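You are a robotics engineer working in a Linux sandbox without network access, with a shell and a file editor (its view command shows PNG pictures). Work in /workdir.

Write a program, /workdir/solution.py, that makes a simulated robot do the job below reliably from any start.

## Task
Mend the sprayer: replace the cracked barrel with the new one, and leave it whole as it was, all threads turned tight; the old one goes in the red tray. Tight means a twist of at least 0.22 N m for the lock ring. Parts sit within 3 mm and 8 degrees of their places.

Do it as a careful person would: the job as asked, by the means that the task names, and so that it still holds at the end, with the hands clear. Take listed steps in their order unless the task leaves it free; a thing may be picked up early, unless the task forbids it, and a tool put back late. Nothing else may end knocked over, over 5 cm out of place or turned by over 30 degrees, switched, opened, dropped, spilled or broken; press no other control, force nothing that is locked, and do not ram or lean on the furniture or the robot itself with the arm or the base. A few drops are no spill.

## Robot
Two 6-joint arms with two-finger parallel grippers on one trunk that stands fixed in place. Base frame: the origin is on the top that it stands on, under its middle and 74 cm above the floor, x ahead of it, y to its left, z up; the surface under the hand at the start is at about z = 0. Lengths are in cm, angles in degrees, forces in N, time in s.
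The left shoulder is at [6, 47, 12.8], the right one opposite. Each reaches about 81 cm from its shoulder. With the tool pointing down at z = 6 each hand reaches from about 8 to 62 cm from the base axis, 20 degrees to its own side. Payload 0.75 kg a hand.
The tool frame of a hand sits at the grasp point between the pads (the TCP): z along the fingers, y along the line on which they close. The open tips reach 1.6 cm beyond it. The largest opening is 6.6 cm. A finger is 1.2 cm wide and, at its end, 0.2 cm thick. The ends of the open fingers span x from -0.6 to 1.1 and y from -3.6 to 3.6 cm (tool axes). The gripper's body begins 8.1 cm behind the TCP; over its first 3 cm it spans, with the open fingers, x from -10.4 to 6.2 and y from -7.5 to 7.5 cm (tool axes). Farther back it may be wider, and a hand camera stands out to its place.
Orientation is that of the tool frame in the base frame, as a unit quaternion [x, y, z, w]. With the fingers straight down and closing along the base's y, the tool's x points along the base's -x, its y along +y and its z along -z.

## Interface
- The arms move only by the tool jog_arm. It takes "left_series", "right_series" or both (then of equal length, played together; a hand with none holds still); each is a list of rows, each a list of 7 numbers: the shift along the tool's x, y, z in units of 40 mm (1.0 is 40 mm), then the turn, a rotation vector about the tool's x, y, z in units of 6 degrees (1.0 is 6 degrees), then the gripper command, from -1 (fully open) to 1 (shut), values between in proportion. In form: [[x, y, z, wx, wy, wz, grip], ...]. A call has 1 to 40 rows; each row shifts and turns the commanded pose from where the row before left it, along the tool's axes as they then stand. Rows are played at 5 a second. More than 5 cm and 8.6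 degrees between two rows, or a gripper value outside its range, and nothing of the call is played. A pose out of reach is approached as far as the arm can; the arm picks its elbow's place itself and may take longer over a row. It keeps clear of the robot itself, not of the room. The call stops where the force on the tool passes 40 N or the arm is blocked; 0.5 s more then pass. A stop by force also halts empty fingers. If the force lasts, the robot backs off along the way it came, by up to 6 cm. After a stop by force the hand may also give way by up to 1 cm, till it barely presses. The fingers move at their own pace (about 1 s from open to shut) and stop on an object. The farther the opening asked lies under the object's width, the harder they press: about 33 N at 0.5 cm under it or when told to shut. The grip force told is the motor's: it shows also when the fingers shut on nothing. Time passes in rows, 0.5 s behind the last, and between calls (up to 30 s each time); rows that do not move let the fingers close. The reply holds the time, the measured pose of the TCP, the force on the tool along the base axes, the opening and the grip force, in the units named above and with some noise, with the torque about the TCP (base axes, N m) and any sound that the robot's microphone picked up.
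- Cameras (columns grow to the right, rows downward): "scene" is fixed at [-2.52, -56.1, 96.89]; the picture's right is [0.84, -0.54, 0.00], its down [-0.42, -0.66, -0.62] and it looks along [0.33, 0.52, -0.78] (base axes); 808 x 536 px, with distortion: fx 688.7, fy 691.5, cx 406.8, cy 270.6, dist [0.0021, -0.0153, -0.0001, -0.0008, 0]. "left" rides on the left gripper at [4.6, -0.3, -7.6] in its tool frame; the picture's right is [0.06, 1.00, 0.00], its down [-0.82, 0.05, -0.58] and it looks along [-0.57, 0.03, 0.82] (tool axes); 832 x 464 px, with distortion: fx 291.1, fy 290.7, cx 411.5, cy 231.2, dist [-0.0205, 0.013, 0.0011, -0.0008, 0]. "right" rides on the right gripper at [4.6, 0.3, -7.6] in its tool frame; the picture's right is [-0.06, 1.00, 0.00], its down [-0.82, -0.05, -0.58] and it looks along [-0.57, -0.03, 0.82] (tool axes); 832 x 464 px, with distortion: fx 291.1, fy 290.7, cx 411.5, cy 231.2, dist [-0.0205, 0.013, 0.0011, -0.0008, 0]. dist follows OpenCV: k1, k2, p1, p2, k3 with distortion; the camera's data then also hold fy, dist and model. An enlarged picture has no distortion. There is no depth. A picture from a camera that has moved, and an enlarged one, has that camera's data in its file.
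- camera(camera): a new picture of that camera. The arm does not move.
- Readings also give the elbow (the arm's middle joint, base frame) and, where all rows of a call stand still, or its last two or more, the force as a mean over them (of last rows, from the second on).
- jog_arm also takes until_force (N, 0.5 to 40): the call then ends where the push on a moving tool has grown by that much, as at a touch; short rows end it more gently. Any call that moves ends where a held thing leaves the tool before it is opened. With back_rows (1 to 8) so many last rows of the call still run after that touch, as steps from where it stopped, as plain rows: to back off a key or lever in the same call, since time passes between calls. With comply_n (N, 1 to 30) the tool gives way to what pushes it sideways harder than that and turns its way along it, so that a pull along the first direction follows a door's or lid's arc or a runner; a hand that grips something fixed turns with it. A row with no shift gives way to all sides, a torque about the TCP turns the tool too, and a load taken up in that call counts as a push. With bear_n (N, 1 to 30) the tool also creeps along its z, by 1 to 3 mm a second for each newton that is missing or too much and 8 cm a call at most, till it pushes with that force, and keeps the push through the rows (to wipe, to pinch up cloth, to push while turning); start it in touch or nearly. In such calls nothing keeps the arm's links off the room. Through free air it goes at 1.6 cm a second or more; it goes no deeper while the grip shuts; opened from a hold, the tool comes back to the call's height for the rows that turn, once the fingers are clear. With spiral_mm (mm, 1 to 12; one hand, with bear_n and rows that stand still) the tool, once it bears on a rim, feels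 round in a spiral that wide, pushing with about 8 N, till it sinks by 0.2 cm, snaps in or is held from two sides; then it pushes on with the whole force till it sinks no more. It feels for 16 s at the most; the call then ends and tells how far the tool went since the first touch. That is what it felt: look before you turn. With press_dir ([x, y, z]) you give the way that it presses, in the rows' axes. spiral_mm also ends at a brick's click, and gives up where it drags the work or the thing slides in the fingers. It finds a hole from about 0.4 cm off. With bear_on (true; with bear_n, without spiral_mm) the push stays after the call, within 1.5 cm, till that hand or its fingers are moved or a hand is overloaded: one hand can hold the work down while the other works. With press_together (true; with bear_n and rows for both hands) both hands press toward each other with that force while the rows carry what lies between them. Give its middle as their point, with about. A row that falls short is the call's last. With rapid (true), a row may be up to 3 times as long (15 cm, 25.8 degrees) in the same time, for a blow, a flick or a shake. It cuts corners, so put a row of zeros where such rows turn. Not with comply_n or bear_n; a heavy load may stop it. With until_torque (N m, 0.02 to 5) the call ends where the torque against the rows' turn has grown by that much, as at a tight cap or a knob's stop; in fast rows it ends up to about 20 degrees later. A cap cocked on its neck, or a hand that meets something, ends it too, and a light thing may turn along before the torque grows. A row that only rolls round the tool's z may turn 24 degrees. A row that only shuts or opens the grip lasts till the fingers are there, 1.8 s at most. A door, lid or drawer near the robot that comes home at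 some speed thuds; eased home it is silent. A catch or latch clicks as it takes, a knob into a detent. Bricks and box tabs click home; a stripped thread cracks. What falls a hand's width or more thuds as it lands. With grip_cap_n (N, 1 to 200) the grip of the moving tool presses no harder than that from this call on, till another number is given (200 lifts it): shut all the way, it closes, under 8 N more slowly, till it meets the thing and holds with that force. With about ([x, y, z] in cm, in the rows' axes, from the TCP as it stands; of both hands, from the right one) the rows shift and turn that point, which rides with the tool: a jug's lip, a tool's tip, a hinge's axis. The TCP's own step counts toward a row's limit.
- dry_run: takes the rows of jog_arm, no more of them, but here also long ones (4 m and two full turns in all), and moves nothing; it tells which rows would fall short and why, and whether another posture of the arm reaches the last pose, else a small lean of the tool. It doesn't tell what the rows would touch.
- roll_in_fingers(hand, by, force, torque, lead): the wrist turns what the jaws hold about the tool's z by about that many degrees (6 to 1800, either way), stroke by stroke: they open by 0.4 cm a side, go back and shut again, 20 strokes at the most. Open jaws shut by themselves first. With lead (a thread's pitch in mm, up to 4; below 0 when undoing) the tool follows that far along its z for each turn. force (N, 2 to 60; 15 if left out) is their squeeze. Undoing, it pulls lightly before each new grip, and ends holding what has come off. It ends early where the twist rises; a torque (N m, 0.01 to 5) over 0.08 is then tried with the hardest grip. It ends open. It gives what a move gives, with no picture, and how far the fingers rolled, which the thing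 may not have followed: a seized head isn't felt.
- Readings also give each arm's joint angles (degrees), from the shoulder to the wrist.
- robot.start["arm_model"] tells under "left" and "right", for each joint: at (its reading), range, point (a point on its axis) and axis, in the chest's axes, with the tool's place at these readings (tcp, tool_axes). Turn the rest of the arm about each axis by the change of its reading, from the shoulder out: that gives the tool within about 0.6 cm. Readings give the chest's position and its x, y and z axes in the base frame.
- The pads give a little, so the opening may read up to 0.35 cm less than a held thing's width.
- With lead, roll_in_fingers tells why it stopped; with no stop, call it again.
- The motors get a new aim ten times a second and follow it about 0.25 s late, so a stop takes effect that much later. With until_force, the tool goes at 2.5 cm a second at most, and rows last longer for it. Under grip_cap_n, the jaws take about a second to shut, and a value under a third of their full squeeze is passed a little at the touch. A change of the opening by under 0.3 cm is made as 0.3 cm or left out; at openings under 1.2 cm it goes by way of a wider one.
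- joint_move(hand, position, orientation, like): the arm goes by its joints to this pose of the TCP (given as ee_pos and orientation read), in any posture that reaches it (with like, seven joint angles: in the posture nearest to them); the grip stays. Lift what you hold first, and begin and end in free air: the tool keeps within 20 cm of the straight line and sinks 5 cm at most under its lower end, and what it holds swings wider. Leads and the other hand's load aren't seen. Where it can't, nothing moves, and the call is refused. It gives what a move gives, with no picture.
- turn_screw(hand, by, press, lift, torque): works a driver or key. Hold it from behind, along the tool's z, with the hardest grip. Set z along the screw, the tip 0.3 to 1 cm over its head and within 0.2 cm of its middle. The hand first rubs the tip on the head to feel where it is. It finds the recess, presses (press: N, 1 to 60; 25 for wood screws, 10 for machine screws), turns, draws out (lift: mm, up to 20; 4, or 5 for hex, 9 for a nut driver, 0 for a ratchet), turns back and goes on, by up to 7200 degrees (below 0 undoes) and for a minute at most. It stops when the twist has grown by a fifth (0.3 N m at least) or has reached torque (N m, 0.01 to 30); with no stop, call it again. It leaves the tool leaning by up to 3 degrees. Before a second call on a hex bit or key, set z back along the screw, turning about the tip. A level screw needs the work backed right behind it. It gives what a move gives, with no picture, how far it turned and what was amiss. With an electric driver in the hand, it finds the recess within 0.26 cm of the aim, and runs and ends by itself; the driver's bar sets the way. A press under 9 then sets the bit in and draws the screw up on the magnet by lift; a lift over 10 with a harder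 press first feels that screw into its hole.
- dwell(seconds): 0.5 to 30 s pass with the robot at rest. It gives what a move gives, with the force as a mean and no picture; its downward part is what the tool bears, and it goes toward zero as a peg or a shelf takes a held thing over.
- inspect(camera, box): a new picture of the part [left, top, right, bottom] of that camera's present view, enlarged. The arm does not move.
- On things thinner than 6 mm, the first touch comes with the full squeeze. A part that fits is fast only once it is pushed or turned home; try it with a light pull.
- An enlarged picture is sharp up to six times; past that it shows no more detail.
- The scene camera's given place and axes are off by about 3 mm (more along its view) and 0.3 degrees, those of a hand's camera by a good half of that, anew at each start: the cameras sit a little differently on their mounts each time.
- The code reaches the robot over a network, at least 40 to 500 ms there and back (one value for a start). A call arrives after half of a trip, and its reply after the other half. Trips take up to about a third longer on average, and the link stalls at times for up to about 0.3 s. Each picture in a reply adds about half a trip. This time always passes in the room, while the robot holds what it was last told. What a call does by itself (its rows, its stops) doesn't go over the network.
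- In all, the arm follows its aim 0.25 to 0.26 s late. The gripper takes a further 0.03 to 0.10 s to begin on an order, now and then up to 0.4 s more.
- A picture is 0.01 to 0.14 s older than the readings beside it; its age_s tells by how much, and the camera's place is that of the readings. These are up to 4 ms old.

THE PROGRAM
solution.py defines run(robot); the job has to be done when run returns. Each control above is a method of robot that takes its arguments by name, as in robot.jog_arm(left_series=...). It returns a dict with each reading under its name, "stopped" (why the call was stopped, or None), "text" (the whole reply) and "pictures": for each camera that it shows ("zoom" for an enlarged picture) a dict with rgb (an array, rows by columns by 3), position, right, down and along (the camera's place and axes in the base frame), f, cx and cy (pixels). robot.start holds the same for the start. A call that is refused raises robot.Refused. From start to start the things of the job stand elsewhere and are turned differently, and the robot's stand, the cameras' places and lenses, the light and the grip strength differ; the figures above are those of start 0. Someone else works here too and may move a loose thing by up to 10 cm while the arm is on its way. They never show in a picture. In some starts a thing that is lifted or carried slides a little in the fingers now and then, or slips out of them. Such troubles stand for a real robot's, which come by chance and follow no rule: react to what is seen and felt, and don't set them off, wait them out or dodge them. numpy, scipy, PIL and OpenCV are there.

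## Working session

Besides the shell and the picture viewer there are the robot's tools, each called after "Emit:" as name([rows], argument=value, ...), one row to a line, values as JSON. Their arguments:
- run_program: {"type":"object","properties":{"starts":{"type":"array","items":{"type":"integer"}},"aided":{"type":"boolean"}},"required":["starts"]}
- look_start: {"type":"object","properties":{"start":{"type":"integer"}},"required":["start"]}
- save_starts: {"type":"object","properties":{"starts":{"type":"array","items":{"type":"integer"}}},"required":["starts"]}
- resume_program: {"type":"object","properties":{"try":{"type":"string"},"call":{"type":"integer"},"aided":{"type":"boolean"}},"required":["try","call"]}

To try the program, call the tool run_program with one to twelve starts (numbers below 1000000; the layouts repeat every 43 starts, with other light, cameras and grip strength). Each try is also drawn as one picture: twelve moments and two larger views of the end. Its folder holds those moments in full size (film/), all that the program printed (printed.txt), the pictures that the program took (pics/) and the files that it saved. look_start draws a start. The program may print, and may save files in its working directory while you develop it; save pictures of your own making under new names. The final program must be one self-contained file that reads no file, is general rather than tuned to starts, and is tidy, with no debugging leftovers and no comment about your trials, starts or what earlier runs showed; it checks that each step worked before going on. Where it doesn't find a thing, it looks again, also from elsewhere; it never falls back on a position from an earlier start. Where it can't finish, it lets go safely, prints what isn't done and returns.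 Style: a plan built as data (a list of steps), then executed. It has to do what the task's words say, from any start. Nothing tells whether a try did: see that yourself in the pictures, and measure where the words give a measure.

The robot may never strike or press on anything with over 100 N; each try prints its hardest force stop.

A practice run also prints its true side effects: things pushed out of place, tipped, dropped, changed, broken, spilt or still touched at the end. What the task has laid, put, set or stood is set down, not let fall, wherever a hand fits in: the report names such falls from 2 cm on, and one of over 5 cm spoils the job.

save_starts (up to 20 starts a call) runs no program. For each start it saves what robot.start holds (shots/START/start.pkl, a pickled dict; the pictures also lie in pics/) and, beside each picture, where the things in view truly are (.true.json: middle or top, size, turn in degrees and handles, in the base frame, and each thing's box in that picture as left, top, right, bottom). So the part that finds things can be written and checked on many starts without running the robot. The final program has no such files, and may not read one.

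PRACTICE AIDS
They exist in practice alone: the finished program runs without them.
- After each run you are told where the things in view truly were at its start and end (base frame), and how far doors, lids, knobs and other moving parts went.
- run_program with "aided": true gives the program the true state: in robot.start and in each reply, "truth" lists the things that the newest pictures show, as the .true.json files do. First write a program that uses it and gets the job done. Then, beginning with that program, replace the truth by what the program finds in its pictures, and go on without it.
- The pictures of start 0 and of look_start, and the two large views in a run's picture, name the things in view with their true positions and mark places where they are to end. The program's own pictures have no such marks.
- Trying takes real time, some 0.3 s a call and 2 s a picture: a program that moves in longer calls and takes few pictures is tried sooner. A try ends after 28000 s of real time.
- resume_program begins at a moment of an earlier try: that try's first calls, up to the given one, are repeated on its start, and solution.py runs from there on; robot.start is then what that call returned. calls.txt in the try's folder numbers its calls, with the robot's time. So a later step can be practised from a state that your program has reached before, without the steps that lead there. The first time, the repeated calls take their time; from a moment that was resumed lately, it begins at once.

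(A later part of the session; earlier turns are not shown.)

```bash
cd /workdir; cat src/d_vision.py src/f_bench.py
```

```text
# ---------------------------------------------------------------- seeing

class View:
    """A picture with its camera. Colours are kept as tones: brightness, redness and blueness
    on a log scale, so that steps between two paints depend little on the light."""

    def __init__(self, picture, correction=Pose()):
        axes = np.array([picture["right"], picture["down"], picture["along"]], float).T
        self.pose = correction @ Pose(picture["position"], Rotation.from_matrix(axes).as_matrix())
        self.focus = vec(picture["f"], picture.get("fy", picture["f"]))
        self.centre = vec(picture["cx"], picture["cy"])
        self.lens = np.array(picture.get("dist", np.zeros(5)), float)
        self.rgb = np.asarray(picture["rgb"])
        self.size = vec(self.rgb.shape[1], self.rgb.shape[0])
        self.blocked_at = np.full(self.rgb.shape[:2], 1e3, np.float32)
        smooth = cv2.GaussianBlur(self.rgb.astype(np.float32), (0, 0), 0.9)
        r, g, b = cv2.split(np.log(smooth + 14))
        self.tones = cv2.merge([0.45 * np.log(smooth.mean(axis=2) + 14), r - g, b - g])

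    def bend(self, flat):
        k1, k2, p1, p2, k3 = self.lens
        x, y = flat[..., 0], flat[..., 1]
        rr = np.minimum(x * x + y * y, 4.0)
        gain = 1 + rr * (k1 + rr * (k2 + rr * k3))
        return np.stack([x * gain + 2 * p1 * x * y + p2 * (rr + 2 * x * x),
                         y * gain + 2 * p2 * x * y + p1 * (rr + 2 * y * y)], axis=-1)

    def project(self, points):
        q = (np.asarray(points, float) - self.pose.p) @ self.pose.R
        flat = (q[..., :2] / np.maximum(q[..., 2:], 0.05)).clip(-4, 4)
        return self.bend(flat) * self.focus + self.centre

    def rays(self, pixels):
        bent = (np.asarray(pixels, float) - self.centre) / self.focus
        flat = bent
        for _ in range(4 if self.lens.any() else 0):
            flat = flat + 0.9 * (bent - self.bend(flat))
        return unit(np.concatenate([flat, np.ones_like(flat[..., :1])], axis=-1) @ self.pose.R.T)

    def scale(self, point):
        """Pixels to the centimetre at that point."""
        return self.focus[0] / max((point - self.pose.p) @ self.pose.axis, 1.0)

    def shows(self, points):
        """Which points are in the picture and not behind the robot."""
        pixels = self.project(points)
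        inside = ((pixels > 2) & (pixels < self.size - 3)).all(axis=-1)
        at = np.where(inside[..., None], pixels, 0).astype(int)
        return inside & (np.linalg.norm(points - self.pose.p, axis=-1) < self.blocked_at[at[..., 1], at[..., 0]])

    def sample(self, pixels):
        """Tones at a table of pixels (rows, columns, 2)."""
        return cv2.remap(self.tones, pixels.astype(np.float32), None, cv2.INTER_LINEAR,
                         borderMode=cv2.BORDER_REPLICATE)

    def block_by_balls(self, balls):
        ranges = np.linalg.norm(balls[:, :3] - self.pose.p, axis=1)
        for k in np.argsort(-ranges):
            centre, radius = balls[k, :3], balls[k, 3]
            if (centre - self.pose.p) @ self.pose.axis > 2 * radius:
                cv2.circle(self.blocked_at, self.project(centre).astype(int).tolist(),
                           int(radius * self.scale(centre)) + 1, float(ranges[k] + radius), -1)

    def block_by_hull(self, points):
        hull = cv2.convexHull(self.project(points).astype(np.int32))
        cv2.fillConvexPoly(self.blocked_at, hull, 0.0)
        cv2.polylines(self.blocked_at, [hull], True, 0.0, int(0.025 * self.focus[0]))


def cast(placed, eye, rays):
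    """Depth and paint of what each ray meets first, among (shape, pose) pairs."""
    nearest, paints = np.full(len(rays), np.inf), np.zeros(len(rays), int)
    for shape, pose in placed:
        start, directions = (eye - pose.p) @ pose.R, rays @ pose.R
        for solid in shape:
            depths = solid.depth(start, directions)
            paints[depths < nearest] = PAINT_NAMES.index(solid.paint)
            nearest = np.minimum(nearest, depths)
    return nearest, paints


class Edges:
    """Where a shape at a pose would show a step of colour in a view, and what step.
    `others` are placed shapes that may hide it or lie behind it."""

    def __init__(self, view, shape, pose, others=(), step=0.25):
        eye, own = view.pose.p, [(shape, pose)]
        outlines = [solid.outline((eye - pose.p) @ pose.R, step) for solid in shape]
        points, along = (np.vstack(column) for column in zip(*outlines))
        world = pose(points)
        reach = np.linalg.norm(world - eye, axis=1)
        front = cast(own, eye, unit(world - eye))[0] > reach - 0.06
        points, along, world, reach = points[front], along[front], world[front], reach[front]
        pixels = view.project(world)
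        normals = unit(view.project(world + 0.01 * along @ pose.R.T) - pixels)[:, ::-1] * (-1, 1)
        aside = max(1.5, 0.08 * view.scale(pose.p))
        rays = view.rays(np.vstack([pixels + aside * normals, pixels - aside * normals]))
        depths, paints = (a.reshape(2, -1) for a in cast(own, eye, rays))
        self.possible = max(1, int((paints[0] != paints[1]).sum()))
        other_depths, other_paints = (a.reshape(2, -1) for a in cast(others, eye, rays))
        paints = np.where(np.isinf(depths), other_paints, paints)
        keep = (paints[0] != paints[1]) & (other_depths > reach - 0.5).all(axis=0) & view.shows(world)
        self.points, self.pixels, self.normals = points[keep], pixels[keep], normals[keep]
        change = PAINT_TONES[paints[0, keep]] - PAINT_TONES[paints[1, keep]]
        self.strength = np.linalg.norm(change * (0.5, 1, 1), axis=1).clip(0.1, 0.6)  # shade and gloss weaken steps of brightness
        self.strength[(paints[:, keep] == PAINT_NAMES.index("hollow")).any(axis=0)] = 0.1
        self.either_way = self.strength < 0.15
        self.change = unit(change)

    def __len__(self):
        return len(self.points)

    @property
    def share(self):
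        return min(1.0, len(self) / self.possible)

    def match(self, difference):
        """How well tone differences (edges, cases, 3) agree with the steps that are expected."""
        along = np.einsum("eck,ek->ec", difference, self.change)
        size = np.linalg.norm(difference, axis=2)
        return np.where(self.either_way[:, None], size, 2 * along - size) / self.strength[:, None]

    def best_shift(self, view, radius):
        """The shift of the whole outline, within `radius` pixels, that fits the picture best."""
        gap = max(1.5, radius / 9)
        line = gap * np.arange(-int(radius / gap + 0.01), int(radius / gap + 0.01) + 1)
        shifts = np.stack(np.meshgrid(line, line), axis=-1).reshape(-1, 2)
        at, out = self.pixels[:, None] + shifts, (gap + 0.5) * self.normals[:, None]
        match = (2 * self.match(view.sample(at + out) - view.sample(at - out))).clip(0, 1)
        scores = np.average(match, axis=0, weights=self.strength)
        return shifts[scores.argmax()], float(scores.max())

    def offsets(self, view, radius, width):
        """For each point, how far along its normal the likeliest step lies, and how clear it is."""
        gap = width / 3
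        count = int(radius / gap) + 1
        line = np.arange(-count - 3, count + 4) * gap
        tones = view.sample(self.pixels[:, None] + line[:, None] * self.normals[:, None])
        line = line[3:-3]
        broad = self.match(tones[:, 6:] - tones[:, :-6])
        sharp = self.match(tones[:, 4:-2] - tones[:, 2:-4])
        liking = np.sqrt(broad.clip(0, 1) * sharp.clip(0, None)) * np.exp(-0.5 * (line / radius) ** 2)
        best = liking[:, 1:-1].argmax(axis=1) + 1
        rows = np.arange(len(self))
        before, peak, after = (sharp[rows, best + k] for k in (-1, 0, 1))
        nudge = (0.5 * (after - before) / np.maximum(2 * peak - before - after, 1e-6)).clip(-1, 1)
        return line[best] + gap * nudge, (2.5 * broad[rows, best]).clip(0, 1)


class Fit:
    """A pose found in a picture: `share` of the outline is in sight, `quality` of that is borne out.
    `support` also counts how long that outline is."""

    def __init__(self, pose, quality=0.0, share=0.0, count=0):
        self.pose, self.quality, self.share = pose, quality, share
        self.merit = quality * min(1.0, 0.4 + share)
        self.support = (quality - 0.5) * count

    def __bool__(self):
        return self.merit > 0.5 and self.share > 0.3


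NO_FIT = Fit(Pose())


def fit_outline(view, shape, guess, pivot, freedom, radius, others=()):
    """Draw a shape's outline onto the picture's edges, from a guess that may be `radius` off.
    `freedom` is how far the guess is trusted: level shift, height, tilt and yaw about `pivot`."""
    level, height, tilt, yaw = freedom
    trust = np.diag(1 / vec(level, level, height, tilt, tilt, yaw) ** 2)

    def posed(x):
        R = turn(x[3:])
        return Pose(pivot + x[:3] + R @ (guess.p - pivot), R @ guess.R)

    x = np.zeros(6)
    stages = [("shift", radius)] + [("shift", radius / 3)] * (radius > 2) + [("draw", r) for r in (3, 2, 1.4, 1)]
    for kind, reach in stages:
        edges = Edges(view, shape, posed(x), others)
        if len(edges) < 12:
            return Fit(posed(x))
        scale = view.scale(posed(x)(edges.points).mean(axis=0))
        tight = max(1.2, 0.07 * scale)
        if kind == "shift":
            shift = edges.best_shift(view, reach * scale)[0]
            offsets, clear = edges.normals @ shift, np.ones(len(edges))
            noise, softnesses = 0.15 * reach * scale, [1e3]
        else:
            offsets, clear = edges.offsets(view, 2 * reach * tight, max(1.5, 0.05 * scale))
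            noise, softnesses = 0.5 * reach * tight, np.geomspace(2, 0.7, 5) * reach * tight
        goals = edges.pixels + offsets[:, None] * edges.normals

        def misses(x):
            return ((goals - view.project(posed(x)(edges.points))) * edges.normals).sum(axis=1)

        miss = misses(x)
        slope = np.array([(miss - misses(x + 0.01 * e)) / 0.01 for e in np.eye(6)]).T
        for round_, softness in enumerate(softnesses):
            left = miss - slope @ change if round_ else miss
            weight = clear / (1 + (left / softness) ** 2) ** 2 * 30 / len(edges) / noise ** 2
            change = np.linalg.solve(slope.T @ (weight[:, None] * slope) + trust,
                                     slope.T @ (weight * miss) - trust @ x)
        x = x + change
    borne = clear * (np.abs(misses(x)) < 1.3 * tight)
    return Fit(posed(x), float(np.average(borne, weights=edges.strength + 0.2)), edges.share, len(edges))


# ---------------------------------------------------------------- what is known of the table

CORNER = vec(-10, -75, 0)
GRID = CORNER + np.stack(np.meshgrid(np.arange(86), np.arange(151), [0], indexing="ij"), axis=-1)[:, :, 0]
GRID_X, GRID_Y = GRID[..., 0], GRID[..., 1]
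TABLE_TOP = (GRID_X > -7) & (GRID_X < 61) & (GRID_Y > -68)
UNSEEN, BARE, CLUTTER, WHITE = range(4)
GROUND_HEIGHTS = vec(2.5, 0.0, 4.4, 9.0)
LEAFLET_SLOPE, LEAFLET_HEIGHT, HEADROOM, SHELF_HEIGHT = 1.8, 27.5, 42, 51


def cells(points):
    """Indices of the grid cells under some points."""
    at = np.rint(np.asarray(points)[..., :2] - CORNER[:2]).astype(int)
    return at[..., 0].clip(0, GRID.shape[0] - 1), at[..., 1].clip(0, GRID.shape[1] - 1)


def best(fits, count=1):
    return sorted(fits, key=lambda fit: -fit.merit)[:count]


class Bench:
    """The places of the things of the job, the heights of the parts `fitted` in the sprayer, where `lost`
    parts last were, and a map of whatever else is on the table. Behind `back`, past the farthest thing,
    leaflets may lean and shelves may hang."""

    def __init__(self):
        self.places, self.lost = {}, {}
        self.fitted = {part: part.seat for part in ASSEMBLED}
        self.charts = {"scene": np.zeros(GRID_X.shape, int), "hand": np.zeros(GRID_X.shape, int)}
        self.back = 35.0
        self.redraw()

    def shape(self, thing):
        if thing is SPRAYER:
            return SPRAYER.shape + [solid.raised(height) for part, height in self.fitted.items() for solid in part.shape]
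        return thing.shape

    def placed(self, *but):
        return [(self.shape(thing), pose) for thing, pose in self.places.items() if thing not in but]

    def note(self, thing, pose):
        self.places[thing] = pose
        self.lost.pop(thing, None)
        far = pose(thing.middle)[0] + thing.radius + 2.5
        if far > self.back + 0.5:
            self.back = far
            self.redraw()

    def lose(self, part):
        if part in self.places:
            self.lost.setdefault(part, self.places.pop(part))

    def last_pose(self, thing):
        return self.lost.get(thing) or self.places.get(thing)

    def weigh(self, view, thing, fit):
        """Take from a fit's merit what speaks against it: a part that floats or is sunk in the table,
        and any thing that is far from where it last was, or is turned over."""
        middle, before, doubt = fit.pose(thing.middle), self.last_pose(thing), 0.0
        if isinstance(thing, Part):
            distance = length(middle - view.pose.p)
            doubt += ((middle[2] - thing.level(fit.pose.tilt) + 0.005 * distance) / (0.3 + 0.09 * distance)) ** 2
        if before:
            doubt += min(0.009 * length((middle - before(thing.middle))[:2]), 0.2)
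            doubt += 0.05 * (angle_between(fit.pose.axis, before.axis) > 45)
        fit.merit *= np.exp(-doubt)
        return fit

    def open_ground(self, view):
        """The cells that a view shows from high enough, with no known thing before them."""
        rays = unit(GRID - view.pose.p)
        covered = np.isfinite(cast(self.placed() + [(TRUNK, Pose())], view.pose.p, rays.reshape(-1, 3))[0])
        covered = ndimage.binary_dilation(covered.reshape(GRID_X.shape), np.ones((3, 3)), 2)
        return view.shows(GRID) & (rays[..., 2] < -0.45) & ~covered

    def table_tone(self, view):
        """The tones of the bare table in a view, or None if too little of it shows."""
        middle = self.open_ground(view) & TABLE_TOP & (GRID_X < self.back) & (GRID_Y > -30)
        return np.median(view.sample(view.project(GRID))[middle], axis=0) if middle.sum() > 80 else None

    def chart(self, view, source):
        table = self.table_tone(view)
        if table is None:
            return
        bright, red, blue = np.moveaxis(cv2.medianBlur(view.sample(view.project(GRID)) - table, 3), -1, 0)
        tint = np.hypot(red, blue)
        white = (tint < 0.25) & (bright > 0.02) & (bright + 2 * red > 0.11)
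        bare = (tint < 0.06) & (bright > -0.3) & ~white
        solid = ndimage.binary_opening(~bare, np.ones((2, 2)))
        seen = self.open_ground(view)
        self.charts[source][seen] = np.where(solid, np.where(white, WHITE, CLUTTER), BARE)[seen]
        self.redraw()

    def redraw(self):
        self.ground = np.where(self.charts["scene"] != UNSEEN, self.charts["scene"], self.charts["hand"])
        self.ground[(self.ground == WHITE) & (GRID_X > self.back)] = CLUTTER
        heights = np.maximum(GROUND_HEIGHTS[self.ground], (LEAFLET_SLOPE * (GRID_X - self.back)).clip(0, LEAFLET_HEIGHT))
        heights[~TABLE_TOP & (GRID_X > 0)] = HEADROOM
        self.room = ndimage.distance_transform_edt(np.arange(HEADROOM) + 0.5 > heights[..., None]) - 0.5
        usable = TABLE_TOP & (GRID_X <= self.back)
        self.bare_within = ndimage.distance_transform_edt(usable & (self.ground == BARE))
        self.free_within = ndimage.distance_transform_edt(usable & (self.ground <= BARE))

    def distances(self, points, but=()):
        """How far each point is from the known things and the robot's trunk."""
        flat = points.reshape(-1, 3)
        each = [distance_to(shape, pose, flat) for shape, pose in self.placed(*but) + [(TRUNK, Pose())]]
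        return np.min(each, axis=0).reshape(points.shape[:-1])

    def room_at(self, points):
        """How far each point is from the table, from a shelf and from what is only charted."""
        charted = ndimage.map_coordinates(self.room, np.moveaxis(points - CORNER - 0.5 * UP, -1, 0), order=1, mode="nearest")
        shelf = np.linalg.norm((vec(min(self.back + 3, 50), SHELF_HEIGHT) - points[..., ::2]).clip(0), axis=-1)
        return np.min([charted, shelf, points[..., 2]], axis=0)

    def hunt(self, view, thing, within):
        """Search a view for a thing, so far from the camera: where its colour shows, in every way that it can rest."""
        shape, others, table = self.shape(thing), self.placed(thing), self.table_tone(view)
        if table is None:
            return NO_FIT
        paint, spots = vec(*PAINTS[thing.paint]), []
        for height in {thing.ways_to_rest(0, 0)[k](thing.middle)[2] for k in (0, -1)}:
            tones = view.sample(view.project(GRID + height * UP)) - table
            alike = np.linalg.norm((tones - paint) * (0.7, 1, 1), axis=2) < 0.1 + 0.35 * length(paint)
            alike &= np.linalg.norm(tones - cv2.blur(tones, (25, 25)), axis=2) > 0.08
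            alike &= view.shows(GRID + height * UP) & TABLE_TOP & (GRID_X < 54)
            alike &= np.linalg.norm(GRID - view.pose.p, axis=2) < within
            mass = cv2.GaussianBlur(alike.astype(np.float32), (0, 0), 2.0)
            peaks = np.argwhere((mass == ndimage.maximum_filter(mass, 5)) & (mass > 0.07))
            spots += [(mass[i, j], height, GRID[i, j]) for i, j in peaks]

        def trial(pose):
            edges = Edges(view, shape, pose, others, step=0.6)
            if len(edges) < 10:
                return Fit(pose)
            quality = edges.best_shift(view, 4.0 * view.scale(pose(thing.middle)))[1]
            return self.weigh(view, thing, Fit(pose, quality, edges.share))

        choices = [[pose for pose in thing.ways_to_rest(*spot[:2]) if abs(pose(thing.middle)[2] - height) < 0.1]
                   for _, height, spot in sorted(spots, key=lambda case: -case[0])[:40]]
        choices.sort(key=lambda poses: -max(trial(pose).merit for pose in poses[::5]))
        trials = best([trial(pose) for poses in choices[:6] for pose in poses], 6)
        fits = [fit_outline(view, shape, fit.pose, fit.pose(thing.middle), (4, 0.4, 1.5, 15), 4.0, others)
                for fit in trials]
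        return best([self.weigh(view, thing, fit) for fit in fits] + [NO_FIT])[0]
```

```bash
cd /workdir; cat src/e_kin.py src/g_arm.py
```

```text
# ---------------------------------------------------------------- the robot's build

SHOULDERS = {"left": vec(6, 47, 12.8), "right": vec(6, -47, 12.8)}
MIRRORS = {"left": vec(-1, 1, 1, -1, 1, -1), "right": np.ones(6)}
UPPER_ARM, FOREARM, HAND, ELBOW_BEND = 30.59, 30.0, 19.98, 11.25
JOINT_LOW, JOINT_HIGH = vec(-120, -95, 26, -165, 14, -168), vec(120, 64, 165, 165, 120, 168)
JOINT_STEPS = vec(2.5, 2.5, 3, 6, 6, 10)
OPEN = 6.6
CAMERA_PLACE = vec(4.6, 0, -7.6)

# Balls (x, y, z, radius) that cover the gripper, in its tool frame; a finger's y counts from its pad.
FINGER_BALLS = np.array([(0.1, 0.2, 1.1, 0.6), (0, 0.4, -0.2, 0.85), (0, 0.8, -1.8, 1.15),
                         (0, 1.3, -3.7, 1.6), (0, 2.0, -6.2, 2.2)])
PALM_BALLS = np.array([(4.4, 0, -8.8, 1.9), (-8.0, 0, -10.4, 3.0), (-4.5, 0, -11.5, 2.4), (0, 0, -14.0, 3.6),
                       (0, 0, -18.0, 3.6)] + [(0, y, -10.4, 3.2) for y in (-4.8, 0, 4.8)])
# What a finger and its mount hide from the hand's camera.
FINGER_HULLS = [np.array([(0.7, 0, 1.6), (-0.6, 0, 1.6), (0.7, 0.2, 1.6), (1.45, 3.0, -3.6),
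                          (-2.0, 0.5, -6.5), (-2.0, 3.0, -6.5)]),
                np.array([(1.85, 1.8, -3.8), (1.85, 6.5, -3.8), (-2.0, 1.8, -6.5), (-2.0, 7.0, -6.5)])]
# The edge of a finger as that camera sees it.
FINGER_EDGE = np.array([(1.18, 2.06, -1.0), (0.88, 0.05, 1.6), (-0.1, 0, 1.6), (-0.62, 0, -1.5)])
# The camera post between the arms, and the arms' feet.
TRUNK = [Cone((0, 0, 0), (0, 0, 9.5), 5.3, 4.2, "black"), Cone((0, 0, 8), (-16.5, 0, 56.5), 3.0, 3.0, "black"),
         Cone((-15.5, 0, 56), (-12.5, 0, 73), 4.0, 8.0, "black")]
for _foot in SHOULDERS.values():
    TRUNK += [Cone(_foot * (1, 1, 0), _foot * (1, 1, 0.7), 11.5, 5.0, "black"),
              Block(_foot * (1, 1, 0) - (21, 5.5, 0), _foot * (1, 1, 0) + (0, 5.5, 4.5), "black")]


def mount_error(view, opening):
    """How far a hand's camera sits off its given place, by where the dark fingers show in its view
    (taken in the tool's axes). None if they don't stand out."""
    along = np.tile(np.diff(FINGER_EDGE, axis=0), (8, 1))
    points = np.tile(FINGER_EDGE[:-1], (8, 1)) + np.linspace(0.12, 0.88, 8).repeat(3)[:, None] * along + (0, opening / 2, 0)
    points, along = np.vstack([points, points * (1, -1, 1)]), np.vstack([along, along * (-1, 1, -1)])
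    normals = unit(view.project(points + 0.01 * along) - view.project(points))[:, ::-1] * (-1, 1)
    error = np.zeros(3)
    for step, count, gap in ((0.15, 6, 3.0), (0.05, 3, 1.5), (0.015, 3, 1.0)):
        trials = error + step * np.array(list(itertools.product(range(-count, count + 1), repeat=3)))
        pixels = view.project(points - trials[:, None])
        steps = (view.sample(pixels + gap * normals) - view.sample(pixels - gap * normals))[..., 0]
        scores = np.sqrt(steps.clip(0)).mean(axis=1)
        error = trials[scores.argmax()]
    return error if scores.max() > 0.33 else None


def about(axis, angles):
    """Rotations about y (axis 1) or z (axis 2), one for each angle."""
    i, j = (axis + 1) % 3, (axis + 2) % 3
    R = np.tile(np.eye(3), (len(angles), 1, 1))
    R[:, i, i] = R[:, j, j] = np.cos(np.radians(angles))
    R[:, j, i] = np.sin(np.radians(angles))
    R[:, i, j] = -R[:, j, i]
    return R


def links(side, postures):
    """Top of the upper arm, elbow, wrist, TCP and tool axes for rows of six joint angles."""
    q = np.atleast_2d(postures).T
    swung = about(2, q[0])
    top = SHOULDERS[side] + UPPER_ARM * (swung @ about(1, q[1]))[:, :, 2]
    elbow = SHOULDERS[side] + UPPER_ARM * (swung @ about(1, q[1] + ELBOW_BEND))[:, :, 2]
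    forearm = swung @ about(1, q[1] + q[2])
    wrist = elbow + FOREARM * forearm[:, :, 2]
    axes = forearm @ about(2, q[3]) @ about(1, q[4]) @ about(2, q[5])
    return top, elbow, wrist, wrist + HAND * axes[:, :, 2], axes


def tool_at(side, posture):
    tcp, axes = links(side, posture)[3:]
    return Pose(tcp[0], axes[0])


def posture_for(side, tool):
    """Joint angles that reach a pose, or None. The wrist is always bent the same way,
    so that it never has to pass its dead point."""
    wrist = tool.p - HAND * tool.axis - SHOULDERS[side]
    cosine = (wrist @ wrist - UPPER_ARM ** 2 - FOREARM ** 2) / (2 * UPPER_ARM * FOREARM)
    if abs(cosine) > 1:
        return None
    bend = np.arccos(cosine)
    lean = (np.arctan2(length(wrist[:2]), wrist[2])
            - np.arctan2(FOREARM * np.sin(bend), UPPER_ARM + FOREARM * np.cos(bend)))
    arm = vec(bearing(wrist), np.degrees(lean) - ELBOW_BEND, np.degrees(bend) + ELBOW_BEND)
    M = (spin(arm[0]) @ turn([0, arm[1] + arm[2], 0])).T @ tool.R
    hand = vec(bearing(M[:, 2]), np.degrees(np.arccos(np.clip(M[2, 2], -1, 1))), bearing(M[2] * (-1, 1, 0)))
    posture = np.r_[arm, hand]
    return posture if (posture > JOINT_LOW).all() and (posture < JOINT_HIGH).all() else None


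def postures_for(side, tools):
    """The postures through a row of poses, or None if the arm can't go smoothly through them all."""
    postures = []
    for tool in tools:
        posture = posture_for(side, tool)
        if posture is None or postures and np.abs(posture - postures[-1]).max() > 50:
            return None
        postures.append(posture)
    return np.array(postures)


def strain(postures):
    """How near a row of postures comes to the joints' limits, and how twisted it is."""
    margins = np.minimum(postures - JOINT_LOW, JOINT_HIGH - postures)
    return float(((15 - margins).clip(0).sum(axis=1) / 10 + np.abs(postures[:, 3:6:2]).sum(axis=1) / 300).max())


def lifted(side, posture, height, drawn_in):
    """A posture with the hand at least so high, and drawn toward the shoulder as far as that takes."""
    tool = tool_at(side, posture)
    inward = unit((SHOULDERS[side] - tool.p) * (1, 1, 0))
    for distance in range(drawn_in, 32, 2):
        found = posture_for(side, tool.raised(max(0, height - tool.p[2])).shifted(distance * inward))
        if found is not None:
            return found
    return posture


def along_corners(corners):
    """Postures on the straight lines from each corner to the next, about 2 cm of the tool's way apart."""
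    return np.vstack([np.linspace(a, b, int(np.abs((b - a) / JOINT_STEPS).max()) + 2) for a, b in zip(corners, corners[1:])])


def arm_balls(side, postures, opening, load=()):
    """Balls that cover the arm in each posture: the fingers first, then the load, then the rest."""
    top, elbow, wrist, tcp, axes = links(side, postures)
    finger = FINGER_BALLS + (0, opening / 2, 0, 0)
    local = np.vstack([finger, finger * (1, -1, 1, 1), np.reshape(load, (-1, 4)), PALM_BALLS])
    hand = tcp[:, None] + local[:, :3] @ axes.transpose(0, 2, 1)
    shares = np.linspace(0, 1, 7)[None, :, None]
    forearm = wrist[:, None] + shares * (elbow - wrist)[:, None]
    upper = top[:, None] + shares * (SHOULDERS[side] - top)[:, None]
    centres = np.concatenate([hand, forearm, upper], axis=1)
    radii = np.r_[local[:, 3], 3.6, 4.4, 4.4, 3.8, 3.8, 4.4, 5.4, 4.6, [3.6] * 6]
    return np.concatenate([centres, np.broadcast_to(radii[:, None], centres.shape[:2] + (1,))], axis=2)


# ---------------------------------------------------------------- moving an arm

JOINT_DOUBT = vec(0.6, 0.6, 0.8, 1.5, 1.5, 3.5)  # how far a joint may be off its reading
JOINT_PLAY = vec(0.12, 0.48, 0.4, 0.1, 0.16, 0.12)  # how far it trails its command
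FAST, BRISK, SLOW, CREEP = 4.0, 2.5, 1.2, 0.4  # cm a row


class Trouble(Exception):
    """Something didn't go as meant."""


class Arm:
    """One arm. Its joints are truly off their readings by `errors`, which it learns from what its
    camera sees; all poses given to it and by it are true ones. `slack` is where each joint stands
    in its play, and `hold` the pose of `load` in the tool's axes."""

    def __init__(self, robot, side, readings):
        self.robot, self.side, self.readings = robot, side, readings
        self.shoulder = SHOULDERS[side]
        self.errors, self.doubt = np.zeros(6), np.diag(JOINT_DOUBT ** 2)
        self.slack = np.zeros(6)
        self.opening = OPEN
        self.load, self.hold = None, None
        self.mount_error = None
        self.camera_view(robot.start["pictures"][side])

    def read(self, name):
        return self.readings[f"{self.side}_{name}"]

    @property
    def posture(self):
        return np.delete(self.read("joint angles"), 2) * MIRRORS[self.side] + self.errors

    @property
    def pose_as_read(self):
        return Pose(self.read("ee_pos"), Rotation.from_quat(self.read("orientation")).as_matrix())

    @property
    def pose(self):
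        error = tool_at(self.side, self.posture - self.errors).inverse() @ tool_at(self.side, self.posture)
        return self.pose_as_read @ error

    @property
    def load_pose(self):
        return self.pose @ self.hold

    @property
    def holds_part(self):
        return isinstance(self.load, Part) and self.read("grip_width") > 0.5

    @property
    def twist(self):
        """The torque that the hand feels against a positive roll."""
        return -float(np.dot(self.read("moment"), self.pose.axis))

    def reach_to(self, points):
        return np.linalg.norm((points - self.shoulder)[..., :2], axis=-1)

    def balls(self, postures, opening=None):
        load = []
        if isinstance(self.load, Part):
            load = np.c_[self.hold(self.load.balls[:, :3]), self.load.balls[:, 3]]
        opening = self.read("grip_width") if opening is None else opening
        return arm_balls(self.side, postures, opening, load)

    def camera_view(self, picture):
        """A picture of this hand's camera, taken just now, with the camera in its true place."""
        view = View(picture, self.pose_as_read.inverse())
        if self.mount_error is None and self.load is None:
            self.mount_error = mount_error(view, self.read("grip_width"))
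        view.pose = self.pose @ view.pose.shifted(0 if self.mount_error is None else self.mount_error)
        return view

    def learn(self, seen, true, doubts):
        """Correct the joint errors by a pose that was seen and is known within `doubts`.
        Returns the change that this makes to everything that the hand's camera saw."""
        def offset(a, b):
            return np.r_[b.p - a.p, turn_of(b.R @ a.R.T)]

        before, posture = self.pose, self.posture
        relative = tool_at(self.side, posture).inverse() @ seen
        slope = np.array([offset(seen, tool_at(self.side, posture + e) @ relative) for e in np.eye(6)]).T
        doubt = self.doubt + np.diag((0.15 * JOINT_DOUBT) ** 2)
        gain = doubt @ slope.T @ np.linalg.inv(slope @ doubt @ slope.T + np.diag(np.square(doubts)))
        self.errors = self.errors + gain @ offset(seen, true)
        self.doubt = doubt - gain @ slope @ doubt
        return self.pose @ before.inverse()

    def jog(self, steps, **options):
        """Play steps (shift and turn, in the tool's axes). Returns whether a torque stop that was asked for came."""
        grip = 1 - 2 * self.opening / OPEN
        rows = [[*map(float, np.divide(step, (4, 4, 4, 6, 6, 6))), grip] for step in steps]
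        for first in range(0, len(rows), 40):
            before = self.posture
            try:
                reply = self.robot.jog_arm(**{f"{self.side}_series": rows[first:first + 40]}, **options)
            except self.robot.Refused as refusal:
                raise Trouble(f"a move of the {self.side} arm was refused: {refusal}")
            self.readings.update(reply)
            moved, stopped = self.posture - before, reply["stopped"]
            self.slack = np.where(np.abs(moved) > 0.15, np.sign(moved) * JOINT_PLAY, self.slack)
            if stopped and "until_torque" in options and "torque" in stopped:
                return True
            if stopped:
                raise Trouble(f"the {self.side} arm was stopped: {stopped}")
            if "out of reach" in reply["text"]:
                break
        return False

    def glide(self, path, pace):
        """Go through a row of poses, the first being where the hand is, easing in and out."""
        efforts = np.cumsum([0] + [max(shift / pace, angle / 7.5, 1e-4) for shift, angle in map(Pose.gap, path, path[1:])])
        count = int(efforts[-1] + 2.6) if efforts[-1] > 0.5 else 1
        speeds = np.minimum(1, 0.4 * np.minimum(np.arange(count) + 1, count - np.arange(count)))
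        marks = np.interp(efforts[-1] * np.cumsum(speeds) / speeds.sum(), efforts, np.arange(len(path)))
        poses = path[:1] + [path[int(mark)].toward(path[int(np.ceil(mark))], mark % 1) for mark in marks]
        steps = [a.inverse() @ b for a, b in zip(poses, poses[1:])]
        self.jog([np.r_[step.p, turn_of(step.R)] for step in steps])

    def pass_through(self, postures, pace):
        self.glide([tool_at(self.side, posture - self.errors) for posture in postures], pace)

    def follow(self, corners, pace):
        """Go by straight lines between postures."""
        self.pass_through(along_corners(corners), pace)
        self.slack = np.sign(corners[-1] - corners[-2]) * JOINT_PLAY

    def move(self, goal, pace=SLOW):
        """Go straight to a pose nearby. Joints that turn back first take up their play."""
        start, end = (posture_for(self.side, pose) for pose in (self.pose, goal))
        if start is None or end is None:
            return self.glide([self.pose, goal], pace)
        change = end - start
        take_up = (np.abs(change) > 0.3 * JOINT_PLAY) * (np.sign(change) * JOINT_PLAY - self.slack)
        self.slack = (self.slack + change + take_up).clip(-JOINT_PLAY, JOINT_PLAY)
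        self.pass_through([start, start + take_up, end + take_up], pace)

    def settle(self, goal, within):
        """Go to a pose, and go on correcting till the soft joints have got the load's foot, or the fingers, there."""
        tip = self.hold.p if self.holds_part else np.zeros(3)
        for _ in range(4):
            if length((goal(tip) - self.pose(tip)) * (1, 1, 0.6)) < within and self.pose.gap(goal)[1] < 0.4 + 4 * within:
                return
            self.move(goal)

    def roll(self, angle, rate=20.0, **options):
        count = max(1, int(np.ceil(abs(angle) / rate)))
        return self.jog([(0, 0, 0, 0, 0, angle / count)] * count, **options)

    def bear(self, force, seconds, way, roll=0.0):
        """Creep one way for so long, pushing no harder than `force`. Returns how far the hand went."""
        start, steps = self.pose, np.zeros((int(5 * seconds), 6))
        steps[:2, 5] = roll / 2
        self.jog(steps, bear_n=force, press_dir=(way @ start.R).tolist())
        return float((self.pose.p - start.p) @ way)

    def creep(self, way, depth, force):
        """Go one way till something holds the hand back, by about `depth` at the most."""
        self.move(self.pose.shifted(0.35 * way))
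        while depth > 0:
            seconds = np.clip(1.0 + depth / (0.4 * force), 1.2, 4.0)
            gone = self.bear(force, seconds, way)
            depth -= gone
            if gone < 0.08 * force * seconds:
                return

    def open(self, opening=OPEN):
        self.opening = opening
        self.jog([np.zeros(6)])

    def shut(self, force):
        self.opening = 0.0
        self.jog([np.zeros(6)] * 2, grip_cap_n=force)

    def grips(self, width):
        return abs(self.read("grip_width") - width) < 0.3
```

```bash
cd /workdir; cat src/h_rig.py src/i_handling.py
```

```text
# ---------------------------------------------------------------- getting about and finding things

ROOMY = 3.0
SEARCH_SPOTS = [vec(x, y, 0) for x, y in ((28, 0), (28, -22), (28, 24), (12, -14), (12, 18), (44, -10), (44, 16),
                                          (28, 44), (28, -38), (20, 66))]


def as_it_rests(thing, pose):
    """A fitted pose, made plumb if the thing stands and level about its axis if it lies."""
    middle = pose(thing.middle)
    if 30 < pose.tilt < 150:
        R = spin(bearing(pose.axis)) @ turn([0, pose.tilt, 0])
    else:
        R = swing(pose.axis, UP * np.sign(pose.axis[2])) @ pose.R
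    return Pose(middle - R @ thing.middle, R)


class Rig:
    """Both arms, the cameras and the bench. An arm that holds nothing waits at home while the other moves."""

    def __init__(self, robot):
        self.robot, self.bench = robot, Bench()
        readings = dict(robot.start)
        self.left, self.right = self.arms = [Arm(robot, side, readings) for side in ("left", "right")]

    @property
    def sprayer(self):
        return self.bench.places[SPRAYER]

    def other(self, arm):
        return self.right if arm is self.left else self.left

    def gaps(self, arm, postures, but=(), opening=None):
        """For each posture and ball of the arm: the gap to what is known by shape, and to the rest."""
        balls = arm.balls(postures, opening)[:, :-4]
        centres, radii = balls[..., :3], balls[..., 3]
        known, other = self.bench.distances(centres, but), self.other(arm)
        if other not in but:
            theirs = other.balls(other.posture)[0]
            to_other = (cdist(centres.reshape(-1, 3), theirs[:, :3]) - theirs[:, 3]).min(axis=1)
            known = np.minimum(known, to_other.reshape(radii.shape))
        return known - radii, self.bench.room_at(centres) - radii

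    def rate(self, arm, choices, but=(), opening=None):
        """How good each choice (a row of poses) is: about the room it leaves, in cm; -inf if it won't do.
        The fingers and their load may come close to the table and into what is only charted."""
        rows = [postures_for(arm.side, poses) for poses in choices]
        able = [k for k, postures in enumerate(rows) if postures is not None]
        ratings = np.full(len(choices), -np.inf)
        if able:
            but = [*but] + [self.other(arm)] * (self.other(arm).load is None)
            known, rest = self.gaps(arm, np.vstack([rows[k] for k in able]), but, opening)
            tips = known.shape[1] - len(PALM_BALLS) - 10
            room = np.minimum(np.minimum(known, rest)[:, tips:].min(axis=1), known[:, :tips].min(axis=1) + 1)
            room = np.where(room > 0.3, room.clip(0, ROOMY) + 0.3 * rest[:, :10].min(axis=1).clip(-2, 1), -np.inf)
            ratings[able] = room.reshape(len(able), -1).min(axis=1) - [strain(rows[k]) for k in able]
        return ratings

    def shortfall(self, arm, leg, ends):
        """By how much a leg of a route comes too near something. Near the route's ends it may be as tight as they are."""
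        postures = np.vstack([ends, along_corners(leg)])
        tcp = links(arm.side, postures)[3]
        slack = 0.2 * cdist(tcp[:2], tcp)[..., None]
        return max(((gap[:2, None] + slack).min(axis=0).clip(None, ROOMY) - gap).max() for gap in self.gaps(arm, postures))

    def route(self, arm, *ends):
        """The corners of a short way between two postures that keeps clear of things, or None."""
        over = [lifted(arm.side, end, *how) for end in ends for how in itertools.product((14, 21, 28, 35), (0, 10, 20))]
        aloft = [np.r_[swung, -25, 90, wrist] for swung in (ends[0][0], ends[1][0], 0)
                 for wrist in (ends[0][3:], ends[1][3:], (0, 90, 0))]
        corners = np.vstack([ends, np.unique(np.round(over + aloft, 1), axis=0)])
        costs, tried = cdist(corners / JOINT_STEPS, corners / JOINT_STEPS) + 4, set()
        while True:
            total, onward = dijkstra(costs, indices=1, return_predecessors=True)
            if np.isinf(total[0]):
                return None
            way = [0]
            while way[-1] != 1:
                way.append(onward[way[-1]])
            untried = {tuple(sorted(leg)) for leg in zip(way, way[1:])} - tried
            if not untried:
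                return corners[way]
            for a, b in untried:
                shortfall = self.shortfall(arm, corners[[a, b]], ends)
                costs[[a, b], [b, a]] += 30 * max(shortfall - 0.4, 0) if shortfall < ROOMY - 0.8 else np.inf
            tried |= untried

    def cross(self, arm, goal):
        """Go to a pose through free air."""
        end = posture_for(arm.side, goal)
        corners = None if end is None else self.route(arm, arm.posture, end)
        if corners is None:
            raise Trouble(f"the {arm.side} arm finds no clear way to {goal.p.round(1)}")
        arm.follow(corners, BRISK if arm.load else FAST)
        if not arm.pose.is_near(goal, 4, 12):
            raise Trouble(f"the {arm.side} arm didn't get to {goal.p.round(1)}")

    def go_home(self, arm):
        home = Pose(arm.shoulder * (1, 1, 0) + (23, 0, 33), pointing(0))
        if not arm.pose.is_near(home, 6, 6):
            self.cross(arm, home)

    def travel(self, arm, goal):
        if self.other(arm).load is None:
            self.go_home(self.other(arm))
        self.cross(arm, goal)

    def go_to_look(self, arm, thing, point, aside=0):
        """Bring the hand's camera to where it sees a point, from `aside` of the shoulder's bearing."""
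        choices, drawbacks = [], []
        for swung, back, above in itertools.product((0, -25, 25, -50, 50), (12, 18, 24, 32), (0, 5, 10)):
            heading = bearing(point - arm.shoulder) + aside + swung
            height = max(21, thing.height + 3) + above
            pose = Pose(point * (1, 1, 0) + spin(heading) @ (-back, 0, height), pointing(heading))
            eye = pose(CAMERA_PLACE)
            hidden = cast(self.bench.placed(thing) + [(TRUNK, Pose())], eye, unit(point - eye)[None])[0][0]
            choices.append([pose])
            drawbacks.append(abs(swung) / 50 + back / 12 + above / 10 + 3 * (hidden < length(point - eye)))
        ratings = self.rate(arm, choices) - drawbacks
        if np.isfinite(ratings.max()):
            self.travel(arm, choices[ratings.argmax()][0])
        return np.isfinite(ratings.max())

    def view(self, arm=None):
        """A new picture from a hand's camera, or from the scene camera."""
        name = arm.side if arm else "scene"
        picture = self.robot.camera(camera=name)["pictures"][name]
        view = arm.camera_view(picture) if arm else View(picture)
        for each in self.arms:
            balls = arm_balls(each.side, each.posture, each.read("grip_width"))[0] + (0, 0, 0, 0.6)
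            view.block_by_balls(balls[-14:] if each is arm else balls)
        for hull, side in itertools.product(FINGER_HULLS if arm else (), (-1, 1)):
            view.block_by_hull(arm.pose((hull + (0, arm.read("grip_width") / 2 + 0.1, 0)) * (1, side, 1)))
        return view

    def locate(self, view, thing, radius, wary=False):
        """Fit a thing within `radius` of where it was; if it isn't there, anywhere in the view.
        When `wary`, a find elsewhere counts only if it is close by, in full sight and clear."""
        def improve(fit, guesses, reach):
            for guess in guesses:
                if fit.merit < thing.convincing:
                    new = fit_outline(view, self.bench.shape(thing), guess, guess(thing.middle), freedom, reach, others)
                    fit = best([fit, self.bench.weigh(view, thing, new)])[0]
            return fit

        def polish(fit):
            return improve(fit, thing.second_guesses(fit.pose, view.pose.p), 0.1) if fit.quality > 0.4 else fit

        others = self.bench.placed(thing) + [(arm.load.shape, arm.load_pose) for arm in self.arms if arm.holds_part]
        pose, freedom = self.bench.places.get(thing), (radius, 0.3 + 0.1 * radius, 0.7 + 0.5 * radius, 6)
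        near = polish(improve(NO_FIT, thing.guesses(pose), radius)) if pose else NO_FIT
        if near.merit > 0.65:
            return near
        found = polish(self.bench.hunt(view, thing, 52 if wary else np.inf))
        return near if wary and min(found.merit, found.share) < 0.7 else best([near, found])[0]

    def sight(self, arm, thing, radius):
        """Look at a thing with a hand's camera and note its place. The sprayer, while it stands free,
        also shows the arm how it is off. Returns the view, or None if the thing isn't seen."""
        view, before = self.view(arm), self.bench.places.get(thing)
        fit = self.locate(view, thing, radius, wary=isinstance(thing, Part))
        if not fit:
            return None
        if thing is not SPRAYER:
            self.bench.note(thing, as_it_rests(thing, fit.pose))
        elif self.right.load is SPRAYER and self.right.grips(HANDLE_WIDTH):
            self.bench.note(thing, fit.pose)
        else:
            stayed = before and not arm.errors.any() and before.is_near(fit.pose, 4.5, 12)
            true, level = (before, 1.0) if stayed else (fit.pose, 20.0)
            middle = Pose(thing.middle)
            change = arm.learn(fit.pose @ middle, standing(*true(thing.middle)[:2], true.yaw) @ middle,
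                               (level, level, 0.25, 0.7, 0.7, 1.2 * level))
            view.pose = change @ view.pose
            self.bench.note(thing, as_it_rests(thing, change @ fit.pose))
        return view

    def overlook(self, *things):
        """Chart the table from the scene camera, after noting where it shows these things."""
        view = self.view()
        for thing in things:
            fit = self.locate(view, thing, 3.0)
            if fit:
                self.bench.places[thing] = as_it_rests(thing, fit.pose)
        self.bench.chart(view, "scene")

    def looks_for(self, thing):
        """The points to look at for a thing, and from how far aside: where it last was,
        where the scene camera shows it, then all over."""
        def all_round(pose):
            return [(pose(thing.middle) * (1, 1, 0) + thing.middle, aside) for aside in (0, 50, -50) if pose]

        last = self.bench.last_pose(thing)
        yield from all_round(last)
        self.overlook(thing)
        if self.bench.places.get(thing) is not last:
            yield from all_round(self.bench.places.get(thing))
        yield from itertools.product(SEARCH_SPOTS, (0,))
        yield from itertools.product(SEARCH_SPOTS, (60,))

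    def find(self, thing, arms=None):
        """Get a close look at a thing."""
        arms = arms or [arm for arm in self.arms if arm.load is None]
        for point, aside in self.looks_for(thing):
            arm = min(arms, key=lambda arm: arm.reach_to(point) - 10 * (arm is self.left))
            if self.go_to_look(arm, thing, point, aside):
                view = self.sight(arm, thing, 4.0)
                if view:
                    return self.bench.chart(view, "hand")
        if isinstance(thing, Part):
            self.bench.lose(thing)
        raise Trouble(f"the {thing.name} is nowhere to be seen")


# ---------------------------------------------------------------- picking up and setting down

HANDY = 2.5  # the most awkwardness of a spot where a part is left to wait
HANDLE_OPENING = 5.0


def comings(tool):
    """The poses that the hand passes as it comes to a part on the table and leaves."""
    return [tool.backed(7), tool, tool.raised(6)]


def opening_for(part):
    return min(OPEN, part.width + 3.0)


def best_way(ways):
    return max(ways, key=lambda way: way[0], default=(-np.inf, None))


class Handling(Rig):
    """Carrying the round parts, with the fingers always closing along the part's own y."""

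    work_place = None

    def grasps(self, arm, part, leans):
        """The best way to take a part from the table at each lean: (rating, the part's pose, grasp)."""
        ways = []
        for lean, roll in itertools.product(leans, (0, 180)):
            grasp = part.grasp(lean, roll)
            angles = [angle for angle in range(-180, 180, 15) if lean or not roll]
            places = [self.bench.places[part].turned(angle) for angle in angles]
            able = [k for k, place in enumerate(places) if abs(place.R[2, 1]) < 0.1 and (place @ grasp).axis[2] < -0.2]
            ratings = self.rate(arm, [comings(places[k] @ grasp) for k in able], [part], opening_for(part))
            ratings += [0.6 * (angles[k] == 0) - lean / 100 for k in able]
            if able and np.isfinite(ratings.max()):
                ways.append((ratings.max(), places[able[ratings.argmax()]], grasp))
        return sorted(ways, key=lambda way: -way[0])

    def awkwardness(self, part, spots):
        """How ill some spots on the table suit a part that is to wait for the left hand."""
        reach = self.left.reach_to(spots)
        work, sprayer = (np.linalg.norm((spots - pose.p)[:, :2], axis=1) for pose in (self.work_place, self.sprayer))
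        crowd = np.minimum(self.bench.distances(spots + 9 * UP, [part]), self.bench.distances(spots, [part]) + 3)
        return (0.03 * work + 0.25 * (reach - 46).clip(0) + 0.25 * (25 - reach).clip(0)
                + 0.25 * (18 - np.minimum(work, sprayer)).clip(0) + 0.25 * (11 - crowd).clip(0)
                + 0.08 * (10 - spots[:, 0]).clip(0))

    def ways_down(self, arm, part, hold, places, costs, into=None):
        """The best of some poses to set a part down in: (rating, pose)."""
        tools = [place @ hold.inverse() for place in places]
        ratings = self.rate(arm, [comings(tool) for tool in tools], [part, into], opening_for(part)) - costs
        return ratings.max(), places[ratings.argmax()]

    def ease_of_righting(self, arm, part, places):
        """How well a part that lay in each place could be taken from its top end."""
        return np.max([self.rate(arm, [comings(place @ part.grasp(55, roll)) for place in places], [part], opening_for(part))
                       for roll in (0, 180)], axis=0)

    def parking(self, arm, part, hold, haste=0.0):
        """Where on the bare table an arm can best leave a part: (rating, pose). It is left upright,
        or on its side if the fingers came from its foot. `haste` is the cost of each centimetre of the way."""
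        spots = GRID[::2, ::2].reshape(-1, 3)
        bare = self.bench.bare_within[cells(spots)]
        able = (bare > part.radius + 1) & (self.bench.distances(spots, [part]) > part.radius + 3)
        able &= arm.reach_to(spots) < 57 + 20 * length(hold.axis[:2])
        spots = spots[able]
        awkwardness = self.awkwardness(part, spots)
        costs = awkwardness + (awkwardness > 0.9 * HANDY) + 0.3 * (part.radius + 4 - bare[able]).clip(0)
        costs += haste * np.linalg.norm((spots - arm.pose.p)[:, :2], axis=1)
        tilt = 0 if hold.axis[2] < 0 else 90 * np.sign(hold.R[2, 0])
        order = np.argsort(costs)[:400]
        for some in (order[first:first + 20] for first in range(0, len(order), 20)):
            places = [part.resting(*spot[:2], tilt, yaw) for spot in spots[some] for yaw in range(0, 360, 30)]
            drawbacks = costs[some].repeat(12)
            if tilt:
                drawbacks += ROOMY - self.ease_of_righting(arm, part, [place.turned(90 - tilt) for place in places])
            way = self.ways_down(arm, part, hold, places, drawbacks)
            if np.isfinite(way[0]):
                return way
        return -np.inf, None

    def close_on(self, arm, part, grasp):
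        arm.shut(part.squeeze)
        if arm.read("grip_width") > part.width + 0.3 and grasp.axis[2] < -0.8:
            arm.open(opening_for(part))
            arm.settle(arm.pose.raised(0.35), 0.15)
            arm.shut(part.squeeze)
        if not arm.grips(part.width):
            raise Trouble(f"the fingers didn't close on the {part.name}")
        arm.hold = grasp.inverse()

    def pick_up(self, arm, part, place, grasp):
        self.bench.places[part] = place
        arm.opening = opening_for(part)
        self.travel(arm, (place @ grasp).backed(7))
        for radius, back in ((3.0, 2.5), (0.8, 0.0)):
            if not self.sight(arm, part, radius):
                self.bench.lose(part)
            seen = self.bench.places.get(part)
            if not seen or length(seen.p - place.p) > 4 or angle_between(seen.axis, place.axis) > 25:
                raise Trouble(f"the {part.name} isn't where it was")
            place = self.bench.places[part] = Pose(seen.p, swing(place.axis, seen.axis) @ place.R)
            goal = (place @ grasp).backed(back)
            arm.move(goal.backed(1.0))
            arm.settle(goal, 0.2 + 0.1 * back)
        self.close_on(arm, part, grasp)
        self.bench.places.pop(part)
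        arm.load = part
        arm.move(arm.pose.raised(4))

    def take_for(self, part, destination):
        """Pick a part up with the arm and the grasp that best suit `destination`, which rates
        an arm and its hold as `parking` does. Returns that arm."""
        ways = [(rating + destination(arm, part, grasp.inverse())[0] - 5 * bool(arm.load) - 3 * (grasp.axis[2] > 0),
                 (arm, place, grasp))
                for arm in self.arms for rating, place, grasp in self.grasps(arm, part, part.holds)[:5]]
        rating, way = best_way(ways)
        if not np.isfinite(rating):
            self.bench.lose(part)
            raise Trouble(f"the {part.name} is out of the hands' reach")
        if way[0] is self.right:
            self.let_go_of_sprayer()
        self.pick_up(way[0], part, *way[1:])
        return way[0]

    def check_hold(self, arm, view, free=True):
        """See how the load now sits in the fingers: it may have slid between them or, if it hangs free, swung."""
        if not arm.holds_part:
            raise Trouble(f"the {arm.load.name} has slipped")
        fits, step = [], 4 + 25 / arm.load.height
        for drop, swung in itertools.product((0, 0.9), (0, step, -step, 2 * step, -2 * step) if free else (0,)):
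            guess = (arm.pose @ Pose(PAD, turn([0, swung, 0])) @ Pose(-PAD) @ arm.hold).raised(-drop)
            fits.append(fit_outline(view, arm.load.shape, guess, arm.pose(PAD), (0.3, 0.35, 4 if free else 1, 0.1), 0.8,
                                    self.bench.placed()))
            if fits[0].quality > 0.85:
                break
        fit = max(fits, key=lambda fit: fit.support + 3 * (fit is fits[0]))
        if fit:
            arm.hold = arm.pose.inverse() @ fit.pose

    def set_down(self, arm, place):
        """Lower the load, from over its place, till it rests there, and leave it."""
        part = arm.load
        arm.settle((place @ arm.hold.inverse()).raised(1.3), 0.4)
        arm.creep(-UP, 3.0, 3.0)
        if not arm.holds_part or abs(arm.load_pose.p[2] - place.p[2]) > 1.2:
            raise Trouble(f"the {part.name} didn't come to rest")
        self.bench.places[part] = as_it_rests(part, arm.load_pose)
        arm.load = None
        arm.open(opening_for(part))
        arm.move(arm.pose.backed(6))
        if not self.sight(arm, part, 1.5):
            self.bench.lose(part)

    def park(self, arm, haste=0.0):
        place = self.parking(arm, arm.load, arm.hold, haste)[1]
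        if place is None:
            raise Trouble(f"there is no room to set the {arm.load.name} down")
        self.travel(arm, (place @ arm.hold.inverse()).raised(4))
        self.check_hold(arm, self.view(arm))
        self.set_down(arm, place)

    def is_at_hand(self, part):
        place = self.bench.places[part]
        return (place.tilt < 10 and bool(self.grasps(self.left, part, [0]))
                and (self.right.load is SPRAYER or self.awkwardness(part, place.p[None])[0] < HANDY))

    def bring(self, part):
        """Get a part to stand upright where the left hand can take it from above. That may take
        the right hand first, or laying it on its side if it is upside down."""
        for _ in range(5):
            if part not in self.bench.places:
                self.find(part)
            if self.is_at_hand(part):
                return
            self.park(self.take_for(part, self.parking))
        raise Trouble(f"the {part.name} doesn't get within the left hand's reach")

    def let_go_of_sprayer(self):
        if self.right.load is SPRAYER:
            self.right.load = None
            self.right.open(HANDLE_OPENING)
            self.right.move(self.right.pose.backed(7))
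```

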